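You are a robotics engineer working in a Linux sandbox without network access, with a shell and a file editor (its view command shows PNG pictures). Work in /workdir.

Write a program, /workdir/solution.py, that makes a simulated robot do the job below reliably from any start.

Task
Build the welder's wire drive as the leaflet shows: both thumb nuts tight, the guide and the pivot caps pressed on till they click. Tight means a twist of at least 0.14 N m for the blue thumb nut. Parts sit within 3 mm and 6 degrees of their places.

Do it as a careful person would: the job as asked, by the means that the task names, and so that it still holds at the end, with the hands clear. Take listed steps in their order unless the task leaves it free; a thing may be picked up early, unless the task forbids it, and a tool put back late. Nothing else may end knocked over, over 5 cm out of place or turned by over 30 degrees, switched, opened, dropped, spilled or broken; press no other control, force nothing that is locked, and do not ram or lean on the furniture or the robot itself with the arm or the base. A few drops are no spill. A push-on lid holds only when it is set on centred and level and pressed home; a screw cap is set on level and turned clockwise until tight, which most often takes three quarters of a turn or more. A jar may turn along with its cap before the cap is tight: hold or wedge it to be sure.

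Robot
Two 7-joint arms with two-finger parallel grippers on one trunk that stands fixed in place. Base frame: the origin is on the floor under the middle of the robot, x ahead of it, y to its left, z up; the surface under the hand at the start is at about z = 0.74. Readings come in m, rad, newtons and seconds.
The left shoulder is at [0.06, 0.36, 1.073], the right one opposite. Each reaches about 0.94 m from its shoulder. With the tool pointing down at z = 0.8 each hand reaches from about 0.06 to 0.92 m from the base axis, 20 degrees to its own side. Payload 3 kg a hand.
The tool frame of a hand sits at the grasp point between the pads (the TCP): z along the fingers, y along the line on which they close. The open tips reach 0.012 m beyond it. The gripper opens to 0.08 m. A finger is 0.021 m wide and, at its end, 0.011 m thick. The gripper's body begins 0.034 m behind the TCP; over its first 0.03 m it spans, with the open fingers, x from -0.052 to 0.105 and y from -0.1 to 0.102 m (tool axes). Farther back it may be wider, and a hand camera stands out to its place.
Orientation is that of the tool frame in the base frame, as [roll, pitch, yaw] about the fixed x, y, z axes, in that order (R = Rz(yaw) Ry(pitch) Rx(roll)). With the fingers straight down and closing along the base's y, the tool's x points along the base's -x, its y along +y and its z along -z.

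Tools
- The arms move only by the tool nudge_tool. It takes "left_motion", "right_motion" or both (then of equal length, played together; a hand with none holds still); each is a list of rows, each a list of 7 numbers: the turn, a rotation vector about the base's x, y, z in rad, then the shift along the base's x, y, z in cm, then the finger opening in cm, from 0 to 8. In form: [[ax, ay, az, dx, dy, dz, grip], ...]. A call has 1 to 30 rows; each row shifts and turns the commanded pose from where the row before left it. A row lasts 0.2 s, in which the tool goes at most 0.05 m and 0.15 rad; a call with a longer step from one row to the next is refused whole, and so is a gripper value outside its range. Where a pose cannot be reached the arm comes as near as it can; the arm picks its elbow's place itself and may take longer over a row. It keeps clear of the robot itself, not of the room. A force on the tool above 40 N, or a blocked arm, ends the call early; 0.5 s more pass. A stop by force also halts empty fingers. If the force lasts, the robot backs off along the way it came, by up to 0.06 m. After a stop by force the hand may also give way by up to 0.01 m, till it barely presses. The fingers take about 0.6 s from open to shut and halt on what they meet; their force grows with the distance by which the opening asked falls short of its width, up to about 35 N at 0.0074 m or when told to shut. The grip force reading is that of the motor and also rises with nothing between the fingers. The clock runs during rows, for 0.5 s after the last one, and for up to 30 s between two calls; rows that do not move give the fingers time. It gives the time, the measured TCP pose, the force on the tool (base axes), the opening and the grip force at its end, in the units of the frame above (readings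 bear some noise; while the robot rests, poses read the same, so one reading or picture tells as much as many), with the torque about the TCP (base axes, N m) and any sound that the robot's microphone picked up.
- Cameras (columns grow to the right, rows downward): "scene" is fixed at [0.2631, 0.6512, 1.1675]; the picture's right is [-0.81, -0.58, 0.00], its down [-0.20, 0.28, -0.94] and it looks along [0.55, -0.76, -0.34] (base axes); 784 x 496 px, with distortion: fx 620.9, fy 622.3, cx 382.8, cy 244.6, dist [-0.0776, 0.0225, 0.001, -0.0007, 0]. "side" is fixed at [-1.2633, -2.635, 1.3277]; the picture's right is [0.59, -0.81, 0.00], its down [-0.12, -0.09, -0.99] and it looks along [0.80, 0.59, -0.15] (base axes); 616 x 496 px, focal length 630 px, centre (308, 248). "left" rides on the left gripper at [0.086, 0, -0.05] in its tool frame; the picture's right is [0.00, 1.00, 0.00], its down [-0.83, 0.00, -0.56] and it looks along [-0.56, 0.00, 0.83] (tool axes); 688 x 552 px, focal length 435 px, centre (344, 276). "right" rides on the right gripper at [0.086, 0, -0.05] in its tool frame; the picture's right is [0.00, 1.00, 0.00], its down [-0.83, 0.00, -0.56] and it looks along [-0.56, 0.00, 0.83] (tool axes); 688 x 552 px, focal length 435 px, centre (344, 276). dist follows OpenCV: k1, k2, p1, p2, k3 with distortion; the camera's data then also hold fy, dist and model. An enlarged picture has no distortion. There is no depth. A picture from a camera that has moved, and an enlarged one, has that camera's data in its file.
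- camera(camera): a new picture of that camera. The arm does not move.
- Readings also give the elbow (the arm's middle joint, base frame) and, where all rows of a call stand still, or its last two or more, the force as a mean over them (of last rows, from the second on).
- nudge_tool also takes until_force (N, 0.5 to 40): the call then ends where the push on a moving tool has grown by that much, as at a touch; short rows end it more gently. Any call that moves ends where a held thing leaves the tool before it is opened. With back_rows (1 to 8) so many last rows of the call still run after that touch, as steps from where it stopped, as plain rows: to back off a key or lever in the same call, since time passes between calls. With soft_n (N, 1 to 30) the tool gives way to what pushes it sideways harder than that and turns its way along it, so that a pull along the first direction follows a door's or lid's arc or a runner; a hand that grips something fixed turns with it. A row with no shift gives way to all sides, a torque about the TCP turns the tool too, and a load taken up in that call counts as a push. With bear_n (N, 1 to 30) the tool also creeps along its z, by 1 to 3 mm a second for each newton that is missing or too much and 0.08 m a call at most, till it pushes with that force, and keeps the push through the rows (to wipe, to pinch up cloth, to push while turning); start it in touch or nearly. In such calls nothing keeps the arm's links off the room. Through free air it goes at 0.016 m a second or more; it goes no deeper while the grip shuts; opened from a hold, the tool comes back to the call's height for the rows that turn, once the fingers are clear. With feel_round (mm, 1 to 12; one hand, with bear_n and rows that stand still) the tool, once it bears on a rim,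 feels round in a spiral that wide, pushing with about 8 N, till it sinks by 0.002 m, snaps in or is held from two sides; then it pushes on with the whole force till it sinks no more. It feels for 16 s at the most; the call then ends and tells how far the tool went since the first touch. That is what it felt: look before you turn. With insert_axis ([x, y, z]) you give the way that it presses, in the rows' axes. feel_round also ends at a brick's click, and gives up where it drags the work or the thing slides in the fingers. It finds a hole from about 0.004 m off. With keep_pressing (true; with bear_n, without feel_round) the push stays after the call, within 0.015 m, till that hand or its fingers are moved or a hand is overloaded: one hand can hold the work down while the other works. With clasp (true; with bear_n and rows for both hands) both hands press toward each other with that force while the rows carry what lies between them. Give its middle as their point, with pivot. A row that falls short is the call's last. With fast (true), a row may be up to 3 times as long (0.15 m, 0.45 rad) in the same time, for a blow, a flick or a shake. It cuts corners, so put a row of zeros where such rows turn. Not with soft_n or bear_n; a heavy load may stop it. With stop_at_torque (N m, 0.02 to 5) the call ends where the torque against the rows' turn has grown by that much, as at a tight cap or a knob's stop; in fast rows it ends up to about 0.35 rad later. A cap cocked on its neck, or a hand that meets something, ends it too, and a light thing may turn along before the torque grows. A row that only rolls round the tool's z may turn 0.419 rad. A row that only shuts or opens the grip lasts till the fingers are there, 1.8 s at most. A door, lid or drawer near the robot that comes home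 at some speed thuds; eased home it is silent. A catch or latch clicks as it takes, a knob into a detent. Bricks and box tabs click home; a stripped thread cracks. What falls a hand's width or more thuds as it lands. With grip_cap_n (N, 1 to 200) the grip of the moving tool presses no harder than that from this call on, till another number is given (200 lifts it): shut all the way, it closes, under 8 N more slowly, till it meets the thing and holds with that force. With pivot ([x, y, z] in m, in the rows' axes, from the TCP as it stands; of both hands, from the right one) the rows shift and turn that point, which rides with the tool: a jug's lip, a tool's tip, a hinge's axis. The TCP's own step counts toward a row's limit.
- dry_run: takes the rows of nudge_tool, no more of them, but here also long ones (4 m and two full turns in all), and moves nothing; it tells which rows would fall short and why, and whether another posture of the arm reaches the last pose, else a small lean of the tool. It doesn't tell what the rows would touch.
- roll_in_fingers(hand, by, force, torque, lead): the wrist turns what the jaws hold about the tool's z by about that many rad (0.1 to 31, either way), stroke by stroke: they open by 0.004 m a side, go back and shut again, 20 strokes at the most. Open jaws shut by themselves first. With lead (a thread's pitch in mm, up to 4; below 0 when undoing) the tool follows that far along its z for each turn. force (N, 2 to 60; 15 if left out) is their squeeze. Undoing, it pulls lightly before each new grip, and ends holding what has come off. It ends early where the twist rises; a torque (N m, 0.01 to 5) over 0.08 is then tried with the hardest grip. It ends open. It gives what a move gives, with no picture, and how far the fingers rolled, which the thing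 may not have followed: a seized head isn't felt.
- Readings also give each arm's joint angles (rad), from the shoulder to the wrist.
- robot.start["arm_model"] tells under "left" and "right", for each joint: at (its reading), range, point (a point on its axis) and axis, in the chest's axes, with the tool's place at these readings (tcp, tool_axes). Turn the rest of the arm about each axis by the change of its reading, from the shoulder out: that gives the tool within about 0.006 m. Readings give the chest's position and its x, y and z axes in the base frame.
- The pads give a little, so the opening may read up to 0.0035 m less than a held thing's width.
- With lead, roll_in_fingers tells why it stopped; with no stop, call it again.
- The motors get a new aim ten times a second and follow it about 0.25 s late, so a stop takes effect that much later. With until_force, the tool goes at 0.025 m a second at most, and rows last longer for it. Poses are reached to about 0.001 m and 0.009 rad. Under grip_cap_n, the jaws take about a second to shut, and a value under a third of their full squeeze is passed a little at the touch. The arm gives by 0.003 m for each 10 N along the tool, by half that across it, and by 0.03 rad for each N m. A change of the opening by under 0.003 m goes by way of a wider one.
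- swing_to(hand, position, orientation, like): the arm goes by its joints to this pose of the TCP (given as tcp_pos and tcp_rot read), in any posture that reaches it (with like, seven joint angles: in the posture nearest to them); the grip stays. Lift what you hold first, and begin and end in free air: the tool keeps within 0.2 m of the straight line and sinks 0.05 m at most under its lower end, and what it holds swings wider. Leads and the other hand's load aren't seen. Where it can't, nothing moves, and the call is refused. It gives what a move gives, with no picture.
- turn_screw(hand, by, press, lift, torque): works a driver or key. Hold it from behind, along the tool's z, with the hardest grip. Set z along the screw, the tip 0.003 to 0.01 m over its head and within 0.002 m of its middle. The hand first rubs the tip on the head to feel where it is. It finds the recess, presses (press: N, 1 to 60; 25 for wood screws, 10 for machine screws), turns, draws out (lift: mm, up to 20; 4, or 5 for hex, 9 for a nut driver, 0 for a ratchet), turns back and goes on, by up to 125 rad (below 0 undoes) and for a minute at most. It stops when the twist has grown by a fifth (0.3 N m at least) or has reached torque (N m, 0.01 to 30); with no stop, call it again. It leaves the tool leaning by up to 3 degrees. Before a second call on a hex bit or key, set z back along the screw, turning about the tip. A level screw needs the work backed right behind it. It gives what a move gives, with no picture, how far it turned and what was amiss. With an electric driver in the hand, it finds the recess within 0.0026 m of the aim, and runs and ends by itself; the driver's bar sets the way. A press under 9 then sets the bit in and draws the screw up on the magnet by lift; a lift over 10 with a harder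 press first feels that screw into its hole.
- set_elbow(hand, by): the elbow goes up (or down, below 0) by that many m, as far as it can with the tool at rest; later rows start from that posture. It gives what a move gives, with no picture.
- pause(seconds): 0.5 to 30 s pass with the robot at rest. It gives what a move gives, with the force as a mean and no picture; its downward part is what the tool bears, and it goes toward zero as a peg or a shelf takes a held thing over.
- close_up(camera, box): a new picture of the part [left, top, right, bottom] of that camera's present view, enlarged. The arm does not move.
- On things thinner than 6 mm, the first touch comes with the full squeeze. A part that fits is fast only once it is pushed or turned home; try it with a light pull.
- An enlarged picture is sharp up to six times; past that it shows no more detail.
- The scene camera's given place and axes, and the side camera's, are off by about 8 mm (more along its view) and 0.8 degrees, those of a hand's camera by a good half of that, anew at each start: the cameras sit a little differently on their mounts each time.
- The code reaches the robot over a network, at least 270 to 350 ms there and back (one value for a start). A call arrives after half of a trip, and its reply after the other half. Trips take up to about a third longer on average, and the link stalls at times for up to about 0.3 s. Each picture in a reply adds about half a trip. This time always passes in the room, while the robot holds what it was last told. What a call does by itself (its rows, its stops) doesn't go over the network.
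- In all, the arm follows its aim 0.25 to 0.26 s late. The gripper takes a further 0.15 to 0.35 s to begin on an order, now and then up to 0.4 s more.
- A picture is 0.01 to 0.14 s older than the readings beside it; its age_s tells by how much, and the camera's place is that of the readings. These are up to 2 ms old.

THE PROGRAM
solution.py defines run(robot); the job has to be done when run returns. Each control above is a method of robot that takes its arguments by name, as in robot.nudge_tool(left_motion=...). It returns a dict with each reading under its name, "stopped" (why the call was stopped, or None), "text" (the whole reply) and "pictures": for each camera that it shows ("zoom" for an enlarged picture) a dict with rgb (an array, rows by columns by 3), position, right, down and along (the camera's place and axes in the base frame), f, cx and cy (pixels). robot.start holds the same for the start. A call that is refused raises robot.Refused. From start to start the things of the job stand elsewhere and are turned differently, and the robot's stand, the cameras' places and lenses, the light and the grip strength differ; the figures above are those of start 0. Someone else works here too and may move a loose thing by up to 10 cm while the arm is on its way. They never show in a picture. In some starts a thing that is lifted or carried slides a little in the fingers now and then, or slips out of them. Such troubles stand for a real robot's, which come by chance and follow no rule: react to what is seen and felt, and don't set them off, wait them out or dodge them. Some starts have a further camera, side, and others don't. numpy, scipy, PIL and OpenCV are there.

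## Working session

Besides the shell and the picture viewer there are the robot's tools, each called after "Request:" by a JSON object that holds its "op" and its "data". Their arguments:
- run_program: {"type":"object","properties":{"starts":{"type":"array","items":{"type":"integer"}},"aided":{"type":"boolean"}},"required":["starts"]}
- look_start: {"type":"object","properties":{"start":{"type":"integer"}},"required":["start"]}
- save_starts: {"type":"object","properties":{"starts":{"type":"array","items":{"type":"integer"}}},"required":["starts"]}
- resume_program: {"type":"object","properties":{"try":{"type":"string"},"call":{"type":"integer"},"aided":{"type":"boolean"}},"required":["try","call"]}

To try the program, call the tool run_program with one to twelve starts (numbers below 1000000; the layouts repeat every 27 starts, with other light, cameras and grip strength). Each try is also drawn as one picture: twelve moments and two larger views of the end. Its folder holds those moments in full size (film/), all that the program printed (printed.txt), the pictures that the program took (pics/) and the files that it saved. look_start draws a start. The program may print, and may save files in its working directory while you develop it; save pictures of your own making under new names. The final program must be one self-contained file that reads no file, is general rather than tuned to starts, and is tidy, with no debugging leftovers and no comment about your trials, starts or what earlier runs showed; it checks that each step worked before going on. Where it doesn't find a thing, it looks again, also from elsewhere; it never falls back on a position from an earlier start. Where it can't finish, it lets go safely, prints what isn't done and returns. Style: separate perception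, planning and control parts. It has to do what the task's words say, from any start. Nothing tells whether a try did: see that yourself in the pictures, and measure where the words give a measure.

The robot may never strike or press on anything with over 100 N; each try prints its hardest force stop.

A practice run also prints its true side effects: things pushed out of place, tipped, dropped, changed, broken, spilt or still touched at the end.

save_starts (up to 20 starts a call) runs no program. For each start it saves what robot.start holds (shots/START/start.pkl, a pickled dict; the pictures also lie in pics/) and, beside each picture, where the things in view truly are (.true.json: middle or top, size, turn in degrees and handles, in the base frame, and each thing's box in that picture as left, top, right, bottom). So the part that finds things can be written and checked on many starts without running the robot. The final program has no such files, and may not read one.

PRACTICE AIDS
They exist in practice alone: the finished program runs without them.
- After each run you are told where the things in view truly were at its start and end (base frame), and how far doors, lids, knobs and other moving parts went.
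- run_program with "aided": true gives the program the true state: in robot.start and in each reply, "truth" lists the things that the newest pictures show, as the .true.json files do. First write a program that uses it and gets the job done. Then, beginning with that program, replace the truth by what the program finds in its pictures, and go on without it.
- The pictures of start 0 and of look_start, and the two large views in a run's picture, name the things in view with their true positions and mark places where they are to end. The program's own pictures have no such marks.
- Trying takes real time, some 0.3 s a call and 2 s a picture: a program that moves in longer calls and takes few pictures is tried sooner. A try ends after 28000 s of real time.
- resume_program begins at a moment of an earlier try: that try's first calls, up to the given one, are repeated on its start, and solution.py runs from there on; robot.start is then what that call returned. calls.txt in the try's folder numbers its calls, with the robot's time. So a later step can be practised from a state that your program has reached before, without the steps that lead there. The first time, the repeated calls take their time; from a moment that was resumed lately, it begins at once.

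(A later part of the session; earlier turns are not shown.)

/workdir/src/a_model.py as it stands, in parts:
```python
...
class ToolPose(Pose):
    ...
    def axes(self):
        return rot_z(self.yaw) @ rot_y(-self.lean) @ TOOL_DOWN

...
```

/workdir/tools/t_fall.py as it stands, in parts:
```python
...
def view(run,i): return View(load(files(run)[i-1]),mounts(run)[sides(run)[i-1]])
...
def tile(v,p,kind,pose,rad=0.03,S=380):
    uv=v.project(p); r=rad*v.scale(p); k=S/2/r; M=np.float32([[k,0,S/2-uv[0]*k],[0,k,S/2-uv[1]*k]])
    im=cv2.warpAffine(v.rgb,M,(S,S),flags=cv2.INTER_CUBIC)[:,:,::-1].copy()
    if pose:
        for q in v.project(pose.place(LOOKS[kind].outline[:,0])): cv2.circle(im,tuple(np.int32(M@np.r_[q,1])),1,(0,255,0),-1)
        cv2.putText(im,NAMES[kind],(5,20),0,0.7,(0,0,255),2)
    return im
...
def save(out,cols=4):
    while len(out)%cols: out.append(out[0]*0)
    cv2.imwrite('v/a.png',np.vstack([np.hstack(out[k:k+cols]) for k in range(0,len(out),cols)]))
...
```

```bash
cd /workdir && cat src/c_plan.py src/d_control.py
```

```text
# ======================================================================================
# Planning
# ======================================================================================

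REACH_MARGIN = 7 * MM
LEAST_CLEARANCE, GOOD_CLEARANCE = 1.2 * MM, 5 * MM
LEANS = np.array([0, -4, 4, -8, 8, -12, 12, -16, -20, -24, -28, -32, -36, -40]) * DEG
STAGING_COST = 1.6
LONGEST_PULL = 35 * MM
CARRY_MARGIN = 10 * MM


def bearing(side, point):
    offset = point - SHOULDER[side]
    return np.arctan2(offset[1], offset[0])


def yaw_limits(side, point):
    return bearing(side, point) + np.array(YAW_RANGE[side]) + [0.25, -0.25]


def reach_to_spare(side, pose):
    """By how much the arm is short of its full stretch in this pose."""
    along = pose.axes[:, 2]
    flange = pose.pos - WRIST_TO_TCP * along - SHOULDER[side]
    axial = flange @ along
    return ARM_LENGTH - np.hypot(axial, norm(flange - axial * along) - WRIST_OFFSET)


def within_reach(side, pose, margin):
    """The pose, drawn toward the shoulder as far as the arm needs."""
    inward = rot_z(bearing(side, pose.pos))[:, 0] * -1
    for _ in range(3):
        pose = pose.shifted(inward * max(0.0, margin - reach_to_spare(side, pose)))
    return pose


def viewpoint(side, point, distance, turn, lean):
    """A pose in which the hand's camera looks at the point; `turn` counts from the arm's bearing."""
    pose = ToolPose(np.zeros(3), np.clip(bearing(side, point) + turn, *yaw_limits(side, point)), lean)
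    return within_reach(side, pose.shifted(point - pose.axes @ (CAMERA_AT + distance * CAMERA_ALONG)), 0.02)


def park_pose(side):
    return ToolPose(SHOULDER[side] + [0.42, np.sign(SHOULDER[side][1]) * 0.05, -0.09])


def hand_points(opening):
    """Points on the fingers and under the gripper's body, in the tool frame."""
    across = np.linspace(-FINGER_HALF_WIDTH, FINGER_HALF_WIDTH, 5)
    outline = millimetres((0, 12), (5.5, 12), (11, 12), (14, 2), (17, -8), (22, -20), (27, -30), (0, -8))
    fingers = [(x, sign * (opening / 2 + y), z) for x in across for y, z in outline for sign in (-1, 1)]
    body = [(x, y, -0.034) for x in (-0.045, -0.022, 0, 0.022, 0.045) for y in np.linspace(-0.1, 0.1, 17)]
    camera = [(x, y, -0.034) for x in (0.06, 0.075, 0.09, 0.105) for y in (-0.025, -0.012, 0, 0.012, 0.025)]
    return np.array(fingers + body + camera)


def clearance(points, obstacles):
    """The least gap between points and upright cylinders that they come down on from above."""
    beside = norm(points[:, None, :2] - obstacles[:, :2]) - obstacles[:, 3]
    return np.maximum(beside, points[:, None, 2] - obstacles[:, 2]).min(initial=1.0)


def grip_pose(part_pose, grip, yaw, lean):
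    """The hand's pose that holds the part this way. A leaning finger has its lowest corner at
    the grip's height, near the part's middle."""
    pose = ToolPose(part_pose.place([grip.offset, 0, grip.tips + FINGER_HALF_WIDTH * abs(np.sin(lean))]), yaw, lean)
    return pose.shifted(rot_z(yaw)[:, 0] * 7 * MM * np.sin(lean) - TIP * pose.axes[:, 2])


def grip_options(side, part_pose, grip, lean, obstacles, far_edge):
    """The free and reachable poses of a hand on a part at this pose, each with a cost that
    grows as it comes near obstacles or out beyond the far edge of the work."""
    low, high = yaw_limits(side, part_pose.pos)
    step, phase = (10 * DEG, 0.0) if grip.angle is None else (np.pi, part_pose.yaw + grip.angle + grip.askew)
    hand = hand_points(grip.opening)
    near = obstacles[(norm(obstacles[:, :2] - part_pose.pos[:2]) < 0.15 + obstacles[:, 3])
                     & (obstacles[:, 2] > part_pose.pos[2] + 0.5 * MM)]
    options = []
    for yaw in phase + step * np.arange(np.ceil((low - phase) / step), np.floor((high - phase) / step) + 1):
        pose = grip_pose(part_pose, grip, yaw, lean)
        if reach_to_spare(side, pose) > REACH_MARGIN:
            points = pose.pos + hand @ pose.axes.T
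            gap = clearance(points, near)
            if gap > LEAST_CLEARANCE:
                options.append((pose, max(0.0, GOOD_CLEARANCE - gap) / (2 * MM)
                                + max(0.0, points[:, 0].max() - far_edge) / (40 * MM)))
    return options


@dataclass
class Transfer:
    """How a hand takes a part from one pose to another, which may be its seat."""
    cost: float
    part: Part
    side: str
    grip: Grip
    pick: ToolPose
    place: ToolPose
    target: Pose
    to_seat: bool


def plan_transfer(side, bench, part, source, target, exact, limit=np.inf):
    """The best way, cheaper than the limit, for a hand to take the part from the source pose to the
    target; or None. Only grips that don't turn the part are `exact` enough for a seat."""
    kind, obstacles, far_edge = part.kind, bench.obstacles(but=part), bench.far_edge
    best = None
    for lean, (rank, grip) in product(LEANS, enumerate(kind.grips)):
        base = abs(lean) / (8 * DEG) * ({ROLL: 1.6, NUT: 2.5}.get(kind, 1) if exact else 1)
        base += 2 * (rank > 0) + abs(grip.askew) / (15 * DEG)
        if base > limit or (exact and grip.askew):
            continue
        picks = grip_options(side, source, grip, lean, obstacles, far_edge)
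        places = grip_options(side, target, replace(grip, askew=0.0), lean, obstacles, far_edge) if picks else []
        for (pick_pose, pick_cost), (place, place_cost) in product(picks, places):
            turn = place.yaw - pick_pose.yaw
            if not kind.period or abs(wrap(source.yaw + grip.askew + turn - target.yaw, kind.period)) < DEG:
                cost = base + pick_cost + place_cost + 0.1 * abs(turn) + style_cost(side, kind, target, place)
                if cost < limit:
                    best, limit = Transfer(cost, part, side, grip, pick_pose, place, target, exact), cost
    return best


def style_cost(side, kind, target, place):
    """An arm is best held with its roller under the camera, and a nut with the wrist wound back."""
    if kind is ARM:
        return 0.5 * (1 + np.cos(place.yaw - target.yaw))
    if kind is NUT:
        return 0.3 * (yaw_limits(side, target.pos)[1] - place.yaw)
    return 0.1 * abs(place.yaw - bearing(side, target.pos))


def free_spots(bench, part, count=8):
    """Level places with room for the part and a hand, the best for both arms first."""
    spots = bench.spots(12 * MM, 0.0)
    spots = spots[spots[:, 2] < bench.plate.pos[2] - MM]
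    obstacles = bench.obstacles(but=part)
    gaps = norm(spots[:, None, :2] - obstacles[:, :2]) - obstacles[:, 3]
    room = np.where(obstacles[:, 2] > spots[:, None, 2] + MM, gaps, 1.0).min(axis=1)
    to_edge, size = bench.to_board_edge(spots), part.kind.radius
    stretch = sum(np.maximum(0.0, norm(spots[:, :2] - shoulder[:2]) - 0.77) for shoulder in SHOULDER.values())
    merit = np.minimum(room - size, 22 * MM) + 0.3 * np.minimum(to_edge - size, 15 * MM) - 0.6 * stretch
    merit -= 6 * MM * (spots[:, 2] < bench.board.pos[2] - MM)
    merit[(room < size + 4 * MM) | (to_edge < size + 2 * MM)] = -np.inf
    chosen = []
    while len(chosen) < count and merit.max() > -np.inf:
        chosen.append(spots[merit.argmax()])
        merit[norm(spots - chosen[-1]) < 25 * MM] = -np.inf
    return chosen


def poses_at(spot, kind):
    yaws = np.arange(0, max(kind.period, 1e-3), 30 * DEG)
    return [Pose(spot - rot_z(yaw) @ kind.middle, yaw) for yaw in yaws]


def plan_next_move(builder, bench, seat, parts):
    """The next transfer that brings one of the parts toward this seat: the builder's own to the
    seat, or either hand's to a spot that suits the builder better. None if there is no way."""
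    goal, best, least = seat.on(bench.plate), None, np.inf
    for part in parts:
        best = plan_transfer(builder, bench, part, part.pose, goal, True, least) or best
        least = best.cost if best else least
    for part in parts if least > STAGING_COST else ():
        for rank, spot in enumerate(free_spots(bench, part)):
            for pose in poses_at(spot, part.kind) if rank < 3 or best is None else ():
                cost = STAGING_COST + 0.2 * rank
                onward = plan_transfer(builder, bench, part, pose, goal, True, least - cost)
                for side in SHOULDER if onward else ():
                    staging = plan_transfer(side, bench, part, part.pose, pose, False, (least - cost - onward.cost) / 0.4)
                    if staging:
                        best, least = staging, cost + onward.cost + 0.4 * staging.cost
    return best


def plan_route(bench, kind, start, goal):
    """Where a carried part had best turn its way, so that it passes over few things and edges."""
    things = np.concatenate([placed_bulk(PLATE_BULK, bench.plate), *(part.bulk for part in bench.loose)])

    def risk(one, other):
        points = np.linspace(one, other, 24)
        gaps = (norm(points[:, None, :2] - things[:, :2]) - things[:, 3]).min(axis=1)
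        over = np.clip(1 - (np.stack([gaps, bench.to_board_edge(points)]) - kind.radius) / (15 * MM), 0, 1)
        return norm((other - one)[:2]) * (1 + [4, 2] @ over).mean()

    return min([(start + goal) / 2, *bench.spots(25 * MM, 30 * MM)], key=lambda via: risk(start, via) + risk(via, goal))


def passing_height(bench, hold, pose):
    """The least height at which a hand and its part pass over what stands near this pose.
    Behind the work, where the leaflet stands, they keep higher."""
    part, hand = hold.part_at(pose), pose.pos + hand_points(hold.grip.width) @ pose.axes.T
    obstacles = bench.obstacles()
    under = np.concatenate([placed_bulk(hold.kind.bulk, part), np.c_[hand, np.zeros(len(hand))]])
    under[:len(hold.kind.bulk), 2] = part.pos[2]
    near = norm(under[:, None, :2] - obstacles[:, :2]) - under[:, 3:] - obstacles[:, 3] < CARRY_MARGIN
    floor = np.maximum(bench.board.pos[2], bench.table_z + 1.5 * np.minimum(under[:, :1] - bench.far_edge, 0.1))
    return pose.pos[2] + (np.maximum(near * obstacles[:, 2], floor) - under[:, 2:3]).max() + CARRY_MARGIN


def plan_carry(side, bench, hold, start, goal):
    """A hand's poses from over one pose to over another. They keep the part low, so that its fall is
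    short if it slips."""
    ends = [hold.part_at(pose).place(hold.kind.middle) for pose in (start, goal)]
    via = plan_route(bench, hold.kind, *ends)
    lengths = np.cumsum([0, norm((via - ends[0])[:2]), norm((ends[1] - via)[:2])]) + [0, MM, 2 * MM]
    count = int(np.ceil(max(lengths[-1] / (20 * MM), abs(goal.yaw - start.yaw) / TURN_STEP)))
    poses = []
    for share in np.linspace(0, 1, 2 * count + 1):
        pose = start.blend(goal, share)
        middle = [np.interp(share * lengths[-1], lengths, values) for values in zip(ends[0], via, ends[1])]
        poses.append(within_reach(side, pose.shifted((middle - hold.part_at(pose).place(hold.kind.middle)) * LEVEL), 2 * MM))
    heights = maximum_filter1d([passing_height(bench, hold, pose) for pose in poses], 5)
    return [pose.raised(height - pose.pos[2]) for pose, height in zip(poses[::2], heights[::2])]


def plan_pull(side, bench):
    """The hand's pose on a shaft, and the shift that brings all seats within the reach of an
    upright hand; None if they are already, or if the plate can't be drawn nearer."""
    plate = bench.plate
    lack = max(REACH_MARGIN - reach_to_spare(side, grip_pose(seat.on(plate), seat.kind.grips[0], 0, 0)) for seat in SEATS)
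    shift = -min(lack + 8 * MM, LONGEST_PULL) * rot_z(bearing(side, plate.pos))[:, 0]
    others = np.concatenate([placed_bulk(BOARD_BULK, bench.board), *(part.bulk for part in bench.loose)])
    if lack < 0 or gap_between(placed_bulk(PLATE_BULK, Pose(plate.pos + shift, plate.yaw)), others) < 10 * MM:
        return None
    options = [(cost + abs(lean) / (8 * DEG) + abs(np.cos(pose.yaw - bearing(side, plate.pos))), pose)
               for seat, lean in product(SEATS[:2], LEANS[:7])
               for pose, cost in grip_options(side, seat.on(plate), SHAFT_GRIP, lean, bench.obstacles(), np.inf)]
    return (min(options, key=lambda option: option[0])[1], shift) if options else None


def turning_range(side, axis, grip, lean, obstacles):
    """The widest span of yaws (high, low) through which a hand can turn a part on this axis."""
    hand, spans = hand_points(grip.opening), [[]]
    for yaw in np.arange(*yaw_limits(side, axis.pos)[::-1], -5 * DEG):
        pose = grip_pose(axis, grip, yaw, lean)
        if reach_to_spare(side, pose) > REACH_MARGIN and clearance(pose.pos + hand @ pose.axes.T, obstacles) > LEAST_CLEARANCE:
            spans[-1].append(yaw)
        else:
            spans.append([])
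    span = max(spans, key=len) or [0.0]
    return span[0], span[-1]


# ======================================================================================
# Control
# ======================================================================================

STILL = [(np.zeros(3), np.zeros(3))]


class Setback(Exception):
    """A step went wrong in a way that a new look and a new try may mend."""


class Hand:
    """One arm with its gripper and camera."""

    def __init__(self, robot, side):
        self.robot, self.side = robot, side
        self.mount, self.bias = np.zeros(6), np.zeros(3)
        self.reply, self.clicked = robot.start, False
        self.hold = self.last_seen = self.popped_at = None
        self.opening_asked = FULL_OPEN
        self.aim_pos, self.aim_axes = self.pos, self.axes

    # ---- readings

    def reading(self, name):
        return self.reply[f"{self.side}_{name}"]

    @property
    def pos(self):
        return self.reading("tcp_pos") + self.bias

    @property
    def axes(self):
        return Rotation.from_euler("xyz", self.reading("tcp_rot")).as_matrix()

    @property
    def opening(self):
        return self.reading("opening")

    @property
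    def pose(self):
        axes, middle = self.axes, yaw_limits(self.side, self.pos).mean()
        return ToolPose(self.pos, middle + wrap(np.arctan2(-axes[0, 1], axes[1, 1]) - middle), np.arcsin(-axes[2, 0]))

    def holds(self, grip):
        return -4.5 * MM < self.opening - grip.width < 2 * MM

    # ---- moves

    def play(self, rows, **options):
        """Runs rows of (turn, shift), keeps track of the arm's aim, and gives the reason of a stop."""
        motion = [[*map(float, turn), *map(float, 100 * shift), float(100 * self.opening_asked)] for turn, shift in rows]
        try:
            self.reply = self.robot.nudge_tool(**{f"{self.side}_motion": motion}, **options)
        except self.robot.Refused as refusal:
            raise Setback(f"a move of the {self.side} hand was refused: {refusal}") from refusal
        heard = " ".join(line for line in self.reply["text"].splitlines() if line.startswith("heard"))
        for sound in re.findall("snap|click|pop", heard):
            self.clicked = sound != "pop"
            if sound == "pop" and not (self.hold and self.hold.kind in SNAPPING):
                self.popped_at = self.pos
        for turn, shift in rows:
            self.aim_pos = self.aim_pos + shift
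            self.aim_axes = Rotation.from_rotvec(turn).as_matrix() @ self.aim_axes
        lag = Rotation.from_matrix(self.axes @ self.aim_axes.T).as_rotvec()
        note("play", self, options, (self.pos - self.aim_pos) / MM)
        yielded = self.reply["stopped"] or {"bear_n", "soft_n"} & set(options) or norm(self.pos - self.aim_pos) > 8 * MM
        self.aim_pos = self.aim_pos + (1.0 if yielded else 0.3) * (self.pos - self.aim_pos)
        self.aim_axes = Rotation.from_rotvec((1.0 if yielded else 0.5) * lag).as_matrix() @ self.aim_axes
        return self.reply["stopped"]

    def run_rows(self, rows, **options):
        for first in range(0, len(rows), 30):
            if self.play(rows[first:first + 30], **options):
                return self.reply["stopped"]
        return None

    def rows_through(self, legs):
        """Rows through the legs of a path, each a (pose, longest step)."""
        rows, start = [], replace(self.pose, pos=self.aim_pos)
        pos, axes = self.aim_pos, self.aim_axes
        for goal, step in legs:
            turn = np.hypot(goal.yaw - start.yaw, goal.lean - start.lean)
            count = int(max(np.ceil(norm(goal.pos - start.pos) / step), np.ceil(turn / TURN_STEP - 1e-6)))
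            for k in range(1, count + 1):
                pose = within_reach(self.side, start.blend(goal, k / count), 2 * MM)
                rows.append((Rotation.from_matrix(pose.axes @ axes.T).as_rotvec(), pose.pos - pos))
                pos, axes = pose.pos, pose.axes
            start = goal
        return rows

    def follow(self, legs, settle=0, **options):
        """Goes along a path; gives the reason if it was stopped on the way."""
        return self.run_rows(self.rows_through(legs) + STILL * settle, **options)

    def go_along(self, legs):
        """Goes through free air and comes to rest."""
        stop = self.follow(legs, settle=2)
        if stop:
            raise Setback(f"the {self.side} hand was stopped on its way: {stop}")

    def travel(self, goal, height, opening=None):
        """Rises to the height, goes across and comes down to the goal."""
        legs = [(goal.at_least(height), 38 * MM)] + [(goal, 38 * MM)] * int(goal.pos[2] < height)
        if self.pos[2] < height - 8 * MM:
            legs.insert(0, (self.pose.at_least(height), 20 * MM))
        if opening is not None:
            self.opening_asked = opening
        self.go_along(legs)

    def lower(self, goal, force, slow):
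        """Comes straight down on the goal, the last stretch slowly; tells whether it met something."""
        line = goal.at_least(self.aim_pos[2] - 2 * MM)
        return bool(self.follow([(line, 5 * MM), (goal.raised(min(slow, line.pos[2] - goal.pos[2])), 5 * MM),
                                 (goal, 1.6 * MM)], until_force=force))

    def lift(self, height, force):
        """Goes straight up, gently; tells whether something held it back."""
        return bool(self.follow([(replace(self.pose, pos=self.aim_pos + height * UP), 4 * MM)], until_force=force))

    def twist(self, angle, lead, settle=0, **options):
        """Turns about the vertical and rises by the lead for each turn; gives the reason of a stop."""
        upright = abs(self.pose.lean) < 2 * DEG
        count = int(np.ceil(abs(angle) / (ROLL_STEP if upright else TURN_STEP)))
        rows = [(angle / count * (-self.axes[:, 2] if upright else UP), angle / count * lead / (2 * np.pi) * UP)]
        return self.run_rows(rows * count + STILL * settle, **options)

    def set_opening(self, opening, **options):
        self.opening_asked = opening
        self.play(STILL, **options)

    # ---- pictures

    def developed(self, picture):
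        """A picture's own place tells the hand's more truly than the readings do."""
        change = picture["position"] - self.axes @ CAMERA_AT - self.pos
        self.bias, self.aim_pos = self.bias + change, self.aim_pos + change
        return View(picture, self.mount)

    def look(self):
        return self.developed(self.robot.camera(camera=self.side)["pictures"][self.side])

    def zoom(self, point, radius):
        """An enlarged picture of a ball round this point."""
        whole = self.robot.start["pictures"][self.side]
        size = np.array(whole["rgb"].shape[1::-1])
        camera = np.column_stack([[0, 1, 0], np.cross(CAMERA_ALONG, [0, 1, 0]), CAMERA_ALONG])
        q = (self.axes.T @ (point - self.pos) - CAMERA_AT) @ camera - self.mount[:3]
        middle = np.array([whole["cx"], whole["cy"]]) + whole["f"] * q[:2] / q[2]
        part = size * np.clip(2 * whole["f"] * radius * norm(q) / q[2] ** 2 / size[1], 1 / 6, 0.95)
        corner = np.clip(middle - part / 2, 0, size - part)
        box = [int(round(v)) for v in (*corner, *(corner + part))]
        return self.developed(self.robot.close_up(camera=self.side, box=box)["pictures"]["zoom"])

    def zoom_on(self, kind, pose, margin):
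        return self.zoom(pose.place(kind.middle + 0.8 * kind.height * UP), kind.radius + margin)
```

```bash
cd /workdir && cat src/e_job.py
```

```text
# ======================================================================================
# The job
# ======================================================================================

# Viewpoints as (distance, turn from the arm's bearing, lean).
PLATE_VIEWS = ((0.28, 0, 0), (0.21, 80, 0), (0.24, -50, 0), (0.20, -115, -10), (0.27, -180, -30), (0.22, -180, -5))
BOARD_VIEWS = ((0.34, 0, -12), (0.23, -70, 0), (0.23, 85, 0), (0.26, 175, -25))
SEARCH_POINTS = ((0.72, 0.26), (0.72, 0.08), (0.72, 0.42), (0.62, 0.2), (0.82, 0.2))
FARTHEST_PART = 0.89
NUT_TORQUE = 0.2
SEATED, SEEN_SEATED = 2.5 * MM, 3.2 * MM
MOST_TRIES = 14


class Job:
    def __init__(self, robot):
        self.robot = robot
        self.hands = {side: Hand(robot, side) for side in SHOULDER}
        self.builder = self.helper = self.at_work = self.bench = None

    @property
    def travel_z(self):
        return (self.bench.plate.pos[2] if self.bench else TABLE_Z + PLATE_HEIGHT) + 96 * MM

    def go(self, hand, pose, opening=None):
        """Takes a hand over a pose, once the other one is out of its way."""
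        for other in self.hands.values():
            if other is not hand and norm(other.pos - park_pose(other.side).pos) > 0.03:
                other.travel(park_pose(other.side), self.travel_z)
        self.at_work = hand
        hand.travel(pose.at_least(self.travel_z), self.travel_z, opening)

    def view_of(self, hand, point, distance, turn, lean):
        self.go(hand, viewpoint(hand.side, point, distance, turn * DEG, lean * DEG))
        return hand.look()

    def views_round(self, sides):
        """Pictures of the table from one place after another."""
        for x, y in SEARCH_POINTS:
            for side in sides:
                point = np.array([x, y * np.sign(SHOULDER[side][1]), TABLE_Z])
                yield self.view_of(self.hands[side], point, 0.38, 0, -10)

    def first_views(self, sides):
        for side in sides:
            yield View(self.robot.start["pictures"][side], self.hands[side].mount)
        yield from self.views_round(sides)

    # ---- finding things

    def survey_plate(self):
        """Finds the plate, and calibrates the camera of the hand that is nearer to it."""
        z = TABLE_Z + PLATE_HEIGHT
        for view in self.first_views(("left", "right")):
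            plate, _ = find_plate(view, z, [], 9 * MM)
            if plate is None:
                continue
            self.builder, self.helper = sorted(self.hands.values(), key=lambda hand: norm(SHOULDER[hand.side] - plate.pos))
            sightings = []
            for place in PLATE_VIEWS:
                view = self.view_of(self.builder, plate.pos, *place)
                seen, screws = find_plate(view, z, [], 12 * MM)
                if seen and norm(seen.pos - plate.pos) > 25 * MM:
                    plate, sightings = seen, []
                sightings += [(view.picture, screws)] * bool(seen)
            if len(sightings) >= 4:
                mount, plate, residual = calibrate_on_plate(sightings, plate)
                note("calibrated", mount[:3] / MM, mount[3:] / DEG, plate.pos / MM, plate.yaw / DEG, residual)
                if residual < 0.6:
                    self.builder.mount, self.bench = mount, Bench(plate)
                    return
        raise Setback("the drive plate wasn't found")

    def survey_board(self):
        """Finds the board with its parts, and calibrates the helper's camera on them."""
        z, bench = self.bench.table_z + BOARD_HEIGHT, self.bench
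        for view in self.first_views((self.helper.side, self.builder.side)):
            board, _ = find_board(view, z)
            for _ in range(3 if board else 0):
                view = self.view_of(self.helper, board.pos, *BOARD_VIEWS[0])
                bench.board, whole = find_board(view, z)
                board = bench.board or board
                if whole:
                    parts = find_parts(view, grid_round(board.pos, 0.17, 1.2 * MM), bench.unfitted())
                    views = [view] + [self.view_of(self.helper, board.pos, *place) for place in BOARD_VIEWS[1:]]
                    mount, residual = calibrate_on_parts([view.picture for view in views], parts)
                    note("calibrated", mount[:3] / MM, mount[3:] / DEG, len(parts), residual)
                    if residual < 0.8:
                        self.helper.mount = mount
                        for view in views[::3]:
                            self.take_stock(View(view.picture, mount))
                        return
        raise Setback("the parts board wasn't found")

    def take_stock(self, view):
        """Brings the list of loose parts up to date with what this picture shows."""
        bench = self.bench
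        board, whole = find_board(view, bench.board.pos[2])
        if whole:
            bench.board = board
        places = grid_round(bench.corners().mean(axis=0), 0.38, 1.2 * MM)
        places = places[np.minimum(*(norm(places[:, :2] - at[:2]) for at in SHOULDER.values())) < FARTHEST_PART]
        fitted = [Part(seat.kind, seat.on(bench.plate)) for seat in bench.fitted]
        seen = find_parts(view, bench.on_surface(places), bench.unfitted(), fitted)
        unseen = [known for known in bench.loose if not any(known.is_at(part) for part in seen)]
        for part in seen:
            if not any(part.is_at(known) for known in bench.loose) and self.is_real(part):
                stale = [known for known in unseen if known.kind is part.kind and known in bench.loose]
                if part.kind not in bench.missing() and stale:
                    bench.loose.remove(min(stale, key=lambda known: norm(known.pose.pos - part.pose.pos)))
                if part.kind in bench.missing():
                    bench.loose.append(part)
        note("stock", bench)

    def is_real(self, part):
        """A part that shows off the board has to show from close by as well."""
        if abs(part.pose.pos[2] - self.bench.board.pos[2]) < MM:
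            return True
        hand = min(self.hands.values(), key=lambda hand: norm(SHOULDER[hand.side] - part.pose.pos))
        self.go(hand, viewpoint(hand.side, part.pose.pos, 0.2, 30 * DEG, 0.0))
        pose = locate(hand.zoom_on(part.kind, part.pose, 16 * MM), part.kind, part.pose, 7 * MM)
        part.pose = pose or part.pose
        return pose is not None

    def search_parts(self):
        """Looks for the missing parts: first where a hand was last at work, then all over the table."""
        bench, hand = self.bench, self.at_work
        spot = bench.on_surface(hand.pos)
        views = chain((self.view_of(hand, spot, 0.27, turn, 0) for turn in (0, 80)),
                      (self.view_of(self.helper, bench.board.pos, 0.38, *place[1:]) for place in BOARD_VIEWS[:2]),
                      (self.view_of(self.builder, bench.plate.pos, 0.32, *place[1:]) for place in PLATE_VIEWS[:4]),
                      self.views_round([self.builder.side]), self.views_round([self.helper.side]))
        for view in views:
            self.take_stock(view)
            if not bench.missing():
                return

    def measure_plate(self, view):
        """Takes the plate's pose from its screws in this picture; tells whether that could be done."""
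        bench = self.bench
        plate, screws = find_plate(view, bench.plate.pos[2], bench.fitted, 1.5 * MM, bench.plate)
        if not plate or (plate_shift(plate, bench.plate) > 6 * MM and len(screws) < 3):
            return False
        note("plate", (plate.pos - bench.plate.pos) / MM, wrap(plate.yaw - bench.plate.yaw) / DEG)
        bench.plate = plate
        return True

    def follow_plate(self):
        """Measures the plate again from where the builder is, or else from elsewhere."""
        hand, middle = self.builder, self.bench.plate.pos
        views = chain([hand.look()], (self.view_of(hand, middle, far + 0.04, *place) for far, *place in PLATE_VIEWS),
                      self.views_round([hand.side]))
        if not any(self.measure_plate(view) for view in views):
            raise Setback("the drive plate isn't where it was")

    def look_for(self, hand, part, strictness):
        """The part's pose as the hand over it sees it; a setback if it has moved."""
        kind, known = part.kind, part.pose
        seen = locate(hand.zoom_on(kind, known, 16 * MM), kind, known, 12 * MM, strictness=strictness)
        if seen is None:
            self.bench.loose.remove(part)
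            raise Setback(f"the {kind.name} isn't where it was")
        if norm(seen.pos - known.pos) > 4 * MM or abs(seen.yaw - known.yaw) > 6 * DEG:
            part.pose = seen
            raise Setback(f"the {kind.name} has moved")
        return seen

    # ---- taking and setting down

    def take(self, plan):
        """Grips a part as planned, after a look from above and another from close by."""
        hand, part, grip = self.hands[plan.side], plan.part, plan.grip
        self.go(hand, plan.pick, grip.opening)
        seen = self.look_for(hand, part, 0.9)
        goal = grip_pose(seen, grip, plan.pick.yaw + seen.yaw - part.pose.yaw, plan.pick.lean)
        part.pose = seen
        hand.travel(goal.raised(GUIDE.height + 10 * MM - grip.tips), hand.pos[2])
        self.look_for(hand, part, 0.5)
        self.bench.loose.remove(part)
        if hand.lower(goal, force=5, slow=0):
            raise Setback(f"the fingers met something beside the {part.kind.name}")
        hand.set_opening(0.0)
        if not hand.holds(grip):
            hand.set_opening(grip.opening)
            raise Setback(f"the {part.kind.name} wasn't gripped well")
        view = hand.zoom_on(part.kind, seen, 10 * MM)
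        hand.hold, hand.last_seen, hand.clicked = Hold.of(part, grip, hand.pose), (view, hand.pose), False
        note("hold", hand.hold.within.pos / MM, hand.hold.within.yaw / DEG)

    def check_hold(self, hand):
        """Looks at the held part again, and allows for how far it has slid in the fingers."""
        hold = hand.hold
        if not hand.holds(hold.grip):
            raise Setback(f"the {hold.kind.name} has left the fingers")
        view = hand.zoom_on(hold.kind, hold.part_at(hand.pose), 10 * MM)
        sunk, pitch, match = slide_in_hand(hold, *hand.last_seen, view)
        note("slide", sunk / MM, pitch / DEG, match)
        if abs(sunk) > 0.6 * MM:
            hold.within, hand.last_seen = hold.within.raised(-sunk), (view, hand.pose)
        if match < 0.25 or abs(pitch) > 5 * DEG:
            raise Setback(f"the {hold.kind.name} has turned in the fingers")

    def carry(self, hand, goal):
        """Brings the held part over the place where the hand is to set it down."""
        path = plan_carry(hand.side, self.bench, hand.hold, hand.pose, goal)
        note("path", [int(pose.pos[2] / MM) for pose in path])
        hand.go_along([(path[0], 15 * MM)] + [(pose, 25 * MM) for pose in path[1:]])

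    def let_go(self, hand):
        hand.set_opening(replace(hand.hold.grip, askew=0.0).opening)
        hand.hold = None
        hand.travel(hand.pose.at_least(self.travel_z), self.travel_z)

    def set_down(self, hand, goal):
        """Lowers the held part till it stands, and lets go of it."""
        hold = hand.hold
        hand.lower(goal.raised(-3 * MM), force=3, slow=12 * MM)
        pose = hold.part_at(hand.pose)
        note("set down", (hand.pos - goal.pos) / MM)
        self.bench.loose.append(Part(hold.kind, replace(pose, pos=self.bench.on_surface(pose.pos))))
        self.let_go(hand)

    def stage(self, plan):
        """Sets a part down where the builder can take it better."""
        hand = self.hands[plan.side]
        self.take(plan)
        self.carry(hand, hand.hold.tool_at(plan.target, plan.place.yaw))
        self.check_hold(hand)
        self.set_down(hand, hand.hold.tool_at(plan.target, plan.place.yaw))

    def empty_hands(self):
        """Puts what a hand still holds back where it was taken from."""
        for hand in self.hands.values():
            if hand.hold and hand.opening > 6 * MM:
                rise = passing_height(self.bench, hand.hold, hand.pose) - hand.pos[2]
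                if rise > 5 * MM and hand.lift(rise, force=10):
                    self.bench.loose.append(Part(hand.hold.kind, hand.hold.part_at(hand.pose)))
                    self.let_go(hand)
                else:
                    self.carry(hand, hand.hold.taken_at)
                    self.set_down(hand, hand.hold.taken_at)
            hand.hold = None

    # ---- fitting

    def height(self, seat):
        """How far the held part is over its seat."""
        return self.builder.hold.part_at(self.builder.pose).pos[2] - seat.on(self.bench.plate).pos[2]

    def draw_plate_near(self):
        """Draws the plate by a shaft toward the builder, if some seat is beyond its reach."""
        hand, bench = self.builder, self.bench
        if plan := plan_pull(hand.side, bench):
            self.go(hand, plan[0], SHAFT_GRIP.opening)
            self.follow_plate()
        if plan := plan_pull(hand.side, bench):
            pose, shift = plan
            note("PULL", pose.pos / MM, pose.yaw / DEG, pose.lean / DEG, shift / MM)
            self.go(hand, pose, SHAFT_GRIP.opening)
            if not hand.lower(pose, force=5, slow=0):
                hand.set_opening(0.0)
                if hand.holds(SHAFT_GRIP):
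                    hand.follow([(pose.shifted(shift), 3 * MM)], until_force=33)
                    bench.plate = Pose(bench.plate.pos + (hand.pos - pose.pos) * LEVEL, bench.plate.yaw)
                hand.set_opening(SHAFT_GRIP.opening)
            self.go(hand, hand.pose)
            self.follow_plate()

    def aim_at(self, seat, plan):
        """Brings the held part over its seat, as the plate shows from there; gives the hand's yaw."""
        hand, bench = self.builder, self.bench
        self.carry(hand, hand.hold.tool_at(plan.target, plan.place.yaw))
        view = hand.look()
        note("platescore", plate_score(view, bench.plate, bench.fitted))
        in_place = self.measure_plate(view) or plate_score(view, bench.plate, bench.fitted) > 0.06
        if not in_place or norm(seat.on(bench.plate).pos - plan.target.pos) > 8 * MM:
            self.empty_hands()
            self.go(hand, viewpoint(hand.side, bench.plate.pos, 0.32, 0.0, 0.0))
            self.follow_plate()
            raise Setback("the drive plate has moved")
        self.check_hold(hand)
        return hand.hold.tool_at(seat.on(bench.plate), plan.place.yaw).yaw

    def fit(self, seat, plan):
        hand = self.builder
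        self.take(plan)
        yaw = self.aim_at(seat, plan)
        if seat.kind is NUT:
            self.screw_on(seat, yaw)
        elif seat.kind in SNAPPING:
            self.slide_on(seat, yaw, seat.pin_top - seat.z - 2.5 * MM)
            self.press_home(seat)
        else:
            self.drop_on(seat, yaw)
        self.let_go(hand)
        self.follow_plate()
        self.check_seat(seat)
        self.bench.fitted.append(seat)

    def seen_height(self, seat):
        """How far a part stands over this seat, as seen from one side after another; None if there is none."""
        hand, bench, height = self.builder, self.bench, None
        for turn in (None, 80, -50):
            if turn:
                self.go(hand, viewpoint(hand.side, seat.on(bench.plate).pos, 0.2, turn * DEG, 0.0))
            seen = height_over_seat(hand.zoom_on(seat.kind, seat.on(bench.plate), 15 * MM), seat, bench.plate)
            note("SEEN", seat.kind, seen and seen / MM)
            height = height if seen is None else seen
            if seen is not None and seen < SEEN_SEATED:
                break
        return height

    def check_seat(self, seat):
        """Sees that a part stays on its seat without the hand."""
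        height = self.seen_height(seat)
        if height is not None and height > SEEN_SEATED:
            self.bench.loose.append(Part(seat.kind, seat.on(self.bench.plate).raised(height)))
        if height is None or height > SEEN_SEATED:
            raise Setback(f"the {seat} isn't on its seat")

    def drop_on(self, seat, yaw):
        """Puts a loose-fitting part on its pin. One that sticks halfway is left to its own weight."""
        try:
            self.slide_on(seat, yaw, SEATED)
        except Setback:
            if self.height(seat) > seat.pin_top - seat.z - 4 * MM:
                raise

    def slide_on(self, seat, yaw, deep_enough):
        """Lowers the held part over its pin. It feels for the pin, or turns the part past what it rests on."""
        hand, kind, target = self.builder, seat.kind, seat.on(self.bench.plate)
        for attempt in range(8):
            hand.lower(hand.hold.tool_at(target, yaw).raised(-3 * MM), force=4, slow=seat.pin_top - seat.z + 7 * MM)
            if not hand.holds(hand.hold.grip) or (attempt in (1, 4) and self.height(seat) > deep_enough):
                self.check_hold(hand)
            height = self.height(seat)
            note("height", height / MM, "off", (hand.hold.part_at(hand.pose).pos - seat.on(self.bench.plate).pos)[:2] / MM)
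            if height < deep_enough or hand.clicked:
                return
            if kind is PINION and height < 13 * MM:
                yaw += 8 * DEG
                hand.lift(5 * MM, force=15)
            elif kind is ARM and height < 17 * MM:
                on_stop_pin = height < 9.5 * MM
                target.yaw += 3 * DEG * np.sign(seat.x) * (1 if on_stop_pin else -1)
                hand.lift(5 * MM, force=15)
            else:
                hand.play(STILL * 5, bear_n=10, feel_round=3 + attempt // 2, insert_axis=[0, 0, -1])
                note("height", self.height(seat) / MM, "off", (hand.hold.part_at(hand.pose).pos - seat.on(self.bench.plate).pos)[:2] / MM)
                if self.height(seat) < deep_enough or hand.clicked:
                    return
                if self.height(seat) < height - 2 * MM:
                    target.pos[:2] = hand.hold.part_at(hand.pose).pos[:2]
                else:
                    hand.lift(6 * MM, force=15)
        raise Setback(f"the {seat} won't go down")

    def press_home(self, seat):
        """Presses harder and harder till the part clicks; without a click it has to stand a light pull."""
        hand = self.builder
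        for force in (16, 24, 32):
            if not hand.clicked:
                hand.follow([(hand.pose.raised(-self.height(seat) - 12 * MM), 1.6 * MM)], until_force=force)
                note("pressed", self.height(seat) / MM)
        if not hand.clicked and not (self.height(seat) < SEATED and self.stands_a_pull()):
            raise Setback(f"the {seat} won't click")

    def stands_a_pull(self):
        hand = self.builder
        return hand.follow([(hand.pose.raised(5 * MM), 0.3 * MM)], until_force=3) and hand.holds(hand.hold.grip)

    def screw_on(self, seat, yaw):
        """Turns the held nut down its stud, stroke by stroke, and tightens it."""
        hand, axis = self.builder, seat.on(self.bench.plate)
        grip, lean, thread = hand.hold.grip, hand.hold.taken_at.lean, seat.pin_top - seat.z
        hand.lower(hand.hold.tool_at(axis, yaw).raised(thread - 5 * MM), force=3, slow=10 * MM)
        note("height", self.height(seat) / MM, "off", (hand.hold.part_at(hand.pose).pos - axis.pos)[:2] / MM)
        high, low = turning_range(hand.side, axis, grip, lean, self.bench.obstacles())
        note("range", high / DEG, low / DEG)
        turned = 0.0
        while turned * THREAD_PITCH / (2 * np.pi) < 1.7 * thread:
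            if not hand.holds(grip):
                raise Setback("the thumb nut has left the fingers")
            start = hand.pose
            stopped = hand.twist(low - start.yaw, THREAD_PITCH, stop_at_torque=0.15, bear_n=3)
            turned += max(start.yaw - hand.pose.yaw, 0.3)
            note("turned", turned / DEG, self.height(seat) / MM, "off", (hand.pos - axis.pos)[:2] / MM)
            if stopped and self.tighten():
                if turned * THREAD_PITCH / (2 * np.pi) > 0.5 * thread:
                    return
                break
            strain = 0.15 * MM * np.array(hand.reading("contact_force"))
            axis.pos[:2] += 0.6 * (hand.hold.part_at(hand.pose).pos + strain - axis.pos)[:2]
            nut = axis.raised(max(0.0, thread - turned * THREAD_PITCH / (2 * np.pi)))
            self.grip_anew(nut, high)
        self.unscrew(axis, turned, high, low)
        raise Setback(f"the {seat} won't screw down")

    def grip_anew(self, nut, yaw):
        """Opens the fingers, swings the hand round the nut to this yaw and grips it again."""
        hand, hold = self.builder, self.builder.hold
        hand.set_opening(hold.grip.opening)
        goal = grip_pose(nut, hold.grip, yaw, hold.taken_at.lean)
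        if abs(goal.lean) < 2 * DEG:
            hand.twist(yaw - hand.pose.yaw, 0.0)
        hand.follow([(goal, 5 * MM)])
        hand.set_opening(0.0)
        hold.within = Hold.of(Part(NUT, nut), hold.grip, hand.pose).within

    def tighten(self):
        """Twists the nut on in small steps; tells whether it comes to bear the full torque at rest."""
        hand, torques = self.builder, []
        for _ in range(30):
            hand.twist(-0.03, THREAD_PITCH, settle=2)
            torques.append(hand.reading("moment")[2])
            note("torque", torques[-1], hand.pose.yaw / DEG)
            if sum(torques[-3:]) / 3 > NUT_TORQUE or torques[-1] > 1.35 * NUT_TORQUE:
                return True
        return False

    def unscrew(self, axis, angle, high, low):
        hand = self.builder
        for _ in range(int(np.ceil(min(angle, 4 * np.pi) / (high - low))) + 1):
            self.grip_anew(hand.hold.part_at(hand.pose), low)
            hand.twist(high - low, THREAD_PITCH, stop_at_torque=0.5)

    # ---- the whole job

    def next_move(self, seat):
        """The next transfer for this seat. A part that lies on the plate is in the way, so it goes first."""
        bench = self.bench
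        parts = [part for part in bench.loose if part.kind is seat.kind]
        astray = [part for part in parts if part.pose.pos[2] > bench.plate.pos[2] - MM]
        return (plan_next_move(self.builder.side, bench, seat, astray)
                or plan_next_move(self.builder.side, bench, seat, parts))

    def build(self, seat):
        """Brings a part to its seat; after a setback it looks again and starts anew."""
        trouble = None
        for _ in range(MOST_TRIES):
            try:
                self.empty_hands()
                if self.bench.missing():
                    self.search_parts()
                plan = self.next_move(seat)
                note("PLAN", seat.kind, plan)
                if plan is None:
                    break
                if plan.to_seat:
                    return self.fit(seat, plan)
                self.stage(plan)
            except Setback as setback:
                note("SETBACK", setback)
                trouble = setback
        raise Setback(trouble or f"no hand can take a {seat.kind.name}")

    def mind_pop(self):
        """A part that was heard to pop off has to be fitted again."""
        hand, bench = self.builder, self.bench
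        snapped = [seat for seat in bench.fitted if seat.kind in SNAPPING]
        if hand.popped_at is not None and snapped:
            seat = min(snapped, key=lambda seat: norm(seat.on(bench.plate).pos - hand.popped_at))
            bench.fitted.remove(seat)
            if (height := self.seen_height(seat)) is not None:
                bench.loose.append(Part(seat.kind, seat.on(bench.plate).raised(height)))
        hand.popped_at = None

    def build_all(self):
        for _ in range(len(SEATS) + 3):
            for seat in self.open_seats()[:1]:
                self.build(seat)
                self.mind_pop()

    def open_seats(self):
        return [seat for seat in SEATS if not self.bench or seat not in self.bench.fitted]

    def stand_clear(self):
        self.empty_hands()
        for hand in self.hands.values():
            hand.travel(park_pose(hand.side), self.travel_z)


def run(robot):
    job = Job(robot)
    try:
        job.survey_plate()
        job.survey_board()
        job.draw_plate_near()
        job.build_all()
    except Setback as setback:
        print("Stopped:", setback)
    job.stand_clear()
    for seat in job.open_seats():
        print("Not done:", seat)
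```

```bash
cd /workdir && cat tools/dev.py tools/t_fall.py tools/e.sh tools/s.sh tools/n.sh tools/pics.py; ls tools runs | head -100
```

```text
import pickle, os, time, sys
np.set_printoptions(precision=2,suppress=True,linewidth=250)
NOTES=open('notes.txt','w') if not os.environ.get('NO_NOTES') else None
VERBOSE=[False]
def fmt(a):
    if isinstance(a,Kind): return a.name.split()[-1]
    if isinstance(a,(float,np.floating)): return f'{a:.2f}'
    if isinstance(a,Transfer): return f'{a.side} cost {a.cost:.1f} w{a.grip.width*1000:.0f} askew {a.grip.askew/DEG:.0f} seat {a.to_seat} lean {a.pick.lean/DEG:.0f} yaw {a.pick.yaw/DEG:.0f}->{a.place.yaw/DEG:.0f} at {np.round(a.pick.pos*1000)} to {np.round(a.target.pos*1000)}'
    if isinstance(a,Bench): return f'board {np.round(a.board.pos*1000)} n={len(a.loose)} missing {[fmt(k) for k in a.missing()]} '+' '.join(f'{fmt(p.kind)}{np.round(p.pose.pos*1000)}' for p in a.loose)
    if isinstance(a,Hand):
        r=a.reply; ks=[l[:260] for l in r['text'].split('\n') if not l.startswith(('left_','right_','chest','time_s','left joints','right joints'))]
        return f"{a.side[0]} t{r.get('time_s')} p{np.round(a.pos*1000,1)} y{a.pose.yaw/DEG:.0f} F{a.reading('contact_force')} M{a.reading('moment')} o{a.opening*1000:.1f} g{a.reading('grasp_force')} "+' '.join(ks)
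    return str(a)
def note(*a):
    s=' '.join(map(fmt,a))
    if NOTES: NOTES.write(s+'\n'); NOTES.flush()
    if VERBOSE[0]: print(s)
def true_parts(truth):
    out=[]
    for t in truth:
        for k in LOOKS:
            if k.name==t['name']:
                p=Pose(np.array([*t['centre'][:2],t['foot_top_z'][0]]),t['yaw']*DEG)
                if k is ARM: p=Pose(p.place([-0.024,0,0]),p.yaw)
                out.append(Part(k,p))
    return out
def true_plate(truth):
    t=[t for t in truth if t['name']=='drive plate'][0]
    p=Pose(np.array([*t['centre'][:2],0.786]),t['yaw']*DEG); return Pose(p.place([0,-0.028,0]),p.yaw)
def true_bench(th):
    tb=[t for t in th if 'board' in t['name']][0]
    return Bench(true_plate(th),Pose(np.array([*tb['centre'][:2],0.76]),tb['yaw']*DEG),true_parts(th))
_dev=Hand.developed; NPIC=[0]
def _developed(self,picture):
    NPIC[0]+=1; note('pic',NPIC[0],self.side); return _dev(self,picture)
Hand.developed=_developed
import sys,os,re; os.environ['NO_NOTES']='1'; sys.path.insert(0,'/workdir/tools'); os.chdir('/workdir')
from lib import *
from pics import files,load
def mounts(run):
    L=[l for l in open(f'runs/{run}/notes.txt') if l.startswith('calibrated')]
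    out=[]
    for l in L:
        a=re.findall(r'\[([^]]*)\]',l); out.append(np.r_[np.array(a[0].split(),float)*MM,np.array(a[1].split(),float)*DEG])
    return dict(zip(('left','right'),out))
def sides(run): return [l.split()[2] for l in open(f'runs/{run}/notes.txt') if l.startswith('pic ')]
def view(run,i): return View(load(files(run)[i-1]),mounts(run)[sides(run)[i-1]])
NAMES={GUIDE:'G',GUIDE_ON_TUBE:'Gt',GUIDE_ON_SIDE:'Gs',ARM:'A',ARM_ON_SIDE[1]:'A+',ARM_ON_SIDE[-1]:'A-',ARM_ON_TOP:'At'}
def tile(v,p,kind,pose,rad=0.03,S=380):
    uv=v.project(p); r=rad*v.scale(p); k=S/2/r; M=np.float32([[k,0,S/2-uv[0]*k],[0,k,S/2-uv[1]*k]])
    im=cv2.warpAffine(v.rgb,M,(S,S),flags=cv2.INTER_CUBIC)[:,:,::-1].copy()
    if pose:
        for q in v.project(pose.place(LOOKS[kind].outline[:,0])): cv2.circle(im,tuple(np.int32(M@np.r_[q,1])),1,(0,255,0),-1)
        cv2.putText(im,NAMES[kind],(5,20),0,0.7,(0,0,255),2)
    return im
def trial(run,idx,p,kinds,rad=0.03):
    out=[]
    for i in idx:
        v=view(run,i); res=[]
        for k in kinds:
            r=search(v,k,grid_round(np.array(p),0.03,0.8*MM))
            if r: res.append((r[0][1],k,refine(v,k,r[0][0])))
        print(i,[(NAMES[k],round(s,2),np.round(q.pos[:2]*1000,1).tolist(),round(q.yaw/DEG)) for s,k,q in res])
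        s,k,q=max(res,key=lambda r:r[0]-LOOKS[r[1]].least) if res else (0,None,None)
        out.append(tile(v,np.array(p)+0.012*UP,k,q,rad))
    return out
def save(out,cols=4):
    while len(out)%cols: out.append(out[0]*0)
    cv2.imwrite('v/a.png',np.vstack([np.hstack(out[k:k+cols]) for k in range(0,len(out),cols)]))
if __name__=='__main__':
    out=trial('015_start139',[39,41,43,44],[0.682,-0.002,0.76],[GUIDE,GUIDE_ON_TUBE,GUIDE_ON_SIDE],0.022)
    out+=trial('015_start147',[98,99,100,101],[0.637,-0.045,0.76],[ARM,*ARM_ON_SIDE.values(),ARM_ON_TOP],0.045)
    save(out)
#!/bin/sh
# events only
for f in runs/$1_start*/notes.txt; do echo "== $f $(head -2 $(dirname $f)/printed.txt | tr '\n' ';' | cut -c1-120)"; awk '/^PLAN/{k=$2 " " substr($3,1,1) $12; pl=$0; sub(/.* at /,"",pl); if(d){print "     next: " k " " pl; d=0}} /^play.*held thing left/{match($0,/p\[[^]]*\]/); print "  DROP " k " " pl " stop " substr($0,RSTART,RLENGTH) " line " NR; d=1; next} /^SETBACK/&&!/held thing left/{print "  " k ": " $0 " line " NR; d=1} /heard: (pop|crack)/{print "  POP/CRACK line " NR} /^RIGHT/{print}' $f | tr -s ' ' | cut -c1-170; done
#!/bin/sh
for r in "$@"; do echo "== $r $(cat runs/$r/printed.txt | head -3 | tr '\n' ';')"; awk '/^PLAN/{printf "\n%s %s%s %s:", $2,substr($3,1,1),$12,$6} /^PLAN/{p=1} /^height|^pressed|^SEEN|^SETBACK|^RIGHT|^DROP|^PULL/{printf " | %s", $0} /^slide/{ if ($2>0.6||$2<-0.6||$3!="0.00"||$4<0.4) printf " | %s", $0} /^turned/{t=$2} /^torque/{n++; q=$2} /^pic/{if(n){printf " | @%d n%d q%s",t,n,q; n=0}} /heard/{match($0,/heard: [a-z]*/); printf " *%s", substr($0,RSTART+7,RLENGTH-7)}' runs/$r/notes.txt | tr -s ' ' | sed 's/height/h/g; s/\[ /[/g; s/ off \[[^]]*\]//g; s/slide /S/g; s/SEEN [a-z]* /seen /g; s/\(\.[0-9]\)[0-9]\([] ]\)/\1\2/g; s/stopped in row [0-9]* ([a-z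]* hand): //g; s/; the commanded pose is now the measured one//g; s/ | / /g' | cut -c1-${W:-260} | grep -v '^[a-z]* [lr][-0-9]* w[0-9]*:$' | tr '\n' ';'; echo; done
#!/bin/sh
# n.sh run from to
sed -n "$2,$3p" runs/$1/notes.txt | sed 's/; the commanded pose[^{]*{/ {/; s/stopped in row \([0-9]*\) ([a-z]* hand): /STOP\1 /; s/the force on the tool changed by as much as was asked/touch/' | cut -c1-${4:-200}
import sys,glob,os,json,cv2,numpy as np
sys.path.insert(0,'tools'); from sheet import sheet
def files(run): return sorted(f for f in glob.glob(f'runs/{run}/pics/*.png') if not os.path.basename(f).startswith('000'))
def load(f):
    j=json.load(open(f[:-4]+'.json')); j['rgb']=cv2.imread(f)[:,:,::-1].copy()
    return j
if __name__=='__main__':
    cols,w=int(sys.argv[1]),int(sys.argv[2]); out=[]
    for a in sys.argv[3:]:
        run,idx=a.split(':'); F=files(run)
        out+=[F[int(i)-1] for i in idx.split(',')]
    sheet(out,'v/a.png',cols,w)
runs:
003_start8
004_start1
005_start1
007_start1
008_start9
009_start9
010_start27
010_start32
010_start33
010_start35
010_start41
010_start46
011_start9
012_start1
012_start11
012_start24
012_start9
013_start108
013_start113
013_start126
013_start9
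014_start29
014_start36
014_start49
014_start53
015_start138
015_start139
015_start141
015_start142
015_start143
015_start145
015_start147
015_start148
015_start149
015_start150
015_start151
015_start152
016_start142
016_start143
016_start145
016_start147
016_start151
016_start9

tools:
dev.py
e.sh
far.py
ik.py
lay.py
lib.py
mk.sh
n.sh
pairs.py
pics.py
plansim.py
s.sh
sheet.py
short.py
show.py
t_fall.py
t_route.py
t_slide.py
tab.py
top.py
xlib.py
```

```bash
cd /workdir && cat > tools/t_fall2.py <<'E'
from t_fall import *
out=[tile(view('015_start139',i),np.array([0.682,-0.002,0.770]),None,None,0.021,400) for i in (39,41,43,44)]
out+=[tile(view('015_start147',i),np.array([0.637,-0.045,0.772]),None,None,0.042,400) for i in (98,99,100,101)]
save(out)
for run,idx in (('015_start139',(39,41,43,44)),('015_start147',(98,99,100,101))):
    for i in idx:
        v=view(run,i); print(run,i,v.origin*1000,v.axes[:,2],v.f)
E
cd tools && python3 t_fall2.py; cd ..; grep -n "^pic\|^stock\|SETBACK" runs/015_start139/notes.txt | sed -n 36,70p | cut -c1-120
```

```text
015_start139 39 [520.66  16.47 987.57] [ 0.45 -0.33 -0.83] 434.6
015_start139 41 [589.32 -44.96 935.78] [ 0.49  0.27 -0.83] 1801.1
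015_start139 43 [594.26 -53.92 864.17] [ 0.48  0.28 -0.83] 1164.5
015_start139 44 [589.06 -61.4  935.68] [ 0.47  0.3  -0.83] 1812.0
015_start147 98 [510.37  59.3  989.67] [ 0.47 -0.32 -0.82] 434.6
015_start147 99 [ 530.15 -134.93  989.36] [ 0.4   0.4  -0.83] 434.6
015_start147 100 [ 576.66 -112.92 1110.25] [ 0.34  0.15 -0.93] 434.6
015_start147 101 [ 555.14   99.42 1073.51] [ 0.4  -0.39 -0.83] 434.6
222:pic 34 right
226:pic 35 right
229:pic 36 right
238:pic 37 left
241:pic 38 left
242:SETBACK the white wire guide isn't where it was
244:pic 39 left
247:pic 40 right
248:stock board [744. -59. 760.] n=9 missing [] roll[ 757. -147.  760.] roll[ 638. -127.  760.] nut[717. -60. 760.] nut[
252:pic 41 left
254:SETBACK the white wire guide has moved
257:pic 42 left
260:pic 43 left
262:SETBACK the white wire guide has moved
265:pic 44 left
267:SETBACK the white wire guide has moved
270:pic 45 left
273:pic 46 left
275:SETBACK the white wire guide has moved
278:pic 47 left
280:SETBACK the white wire guide has moved
283:pic 48 left
286:pic 49 left
288:SETBACK the white wire guide has moved
291:pic 50 left
293:SETBACK the white wire guide has moved
296:pic 51 left
299:pic 52 left
301:SETBACK the white wire guide has moved
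304:pic 53 left
306:SETBACK the white wire guide has moved
309:pic 54 left
312:pic 55 left
314:SETBACK the white wire guide has moved
317:pic 56 left
```

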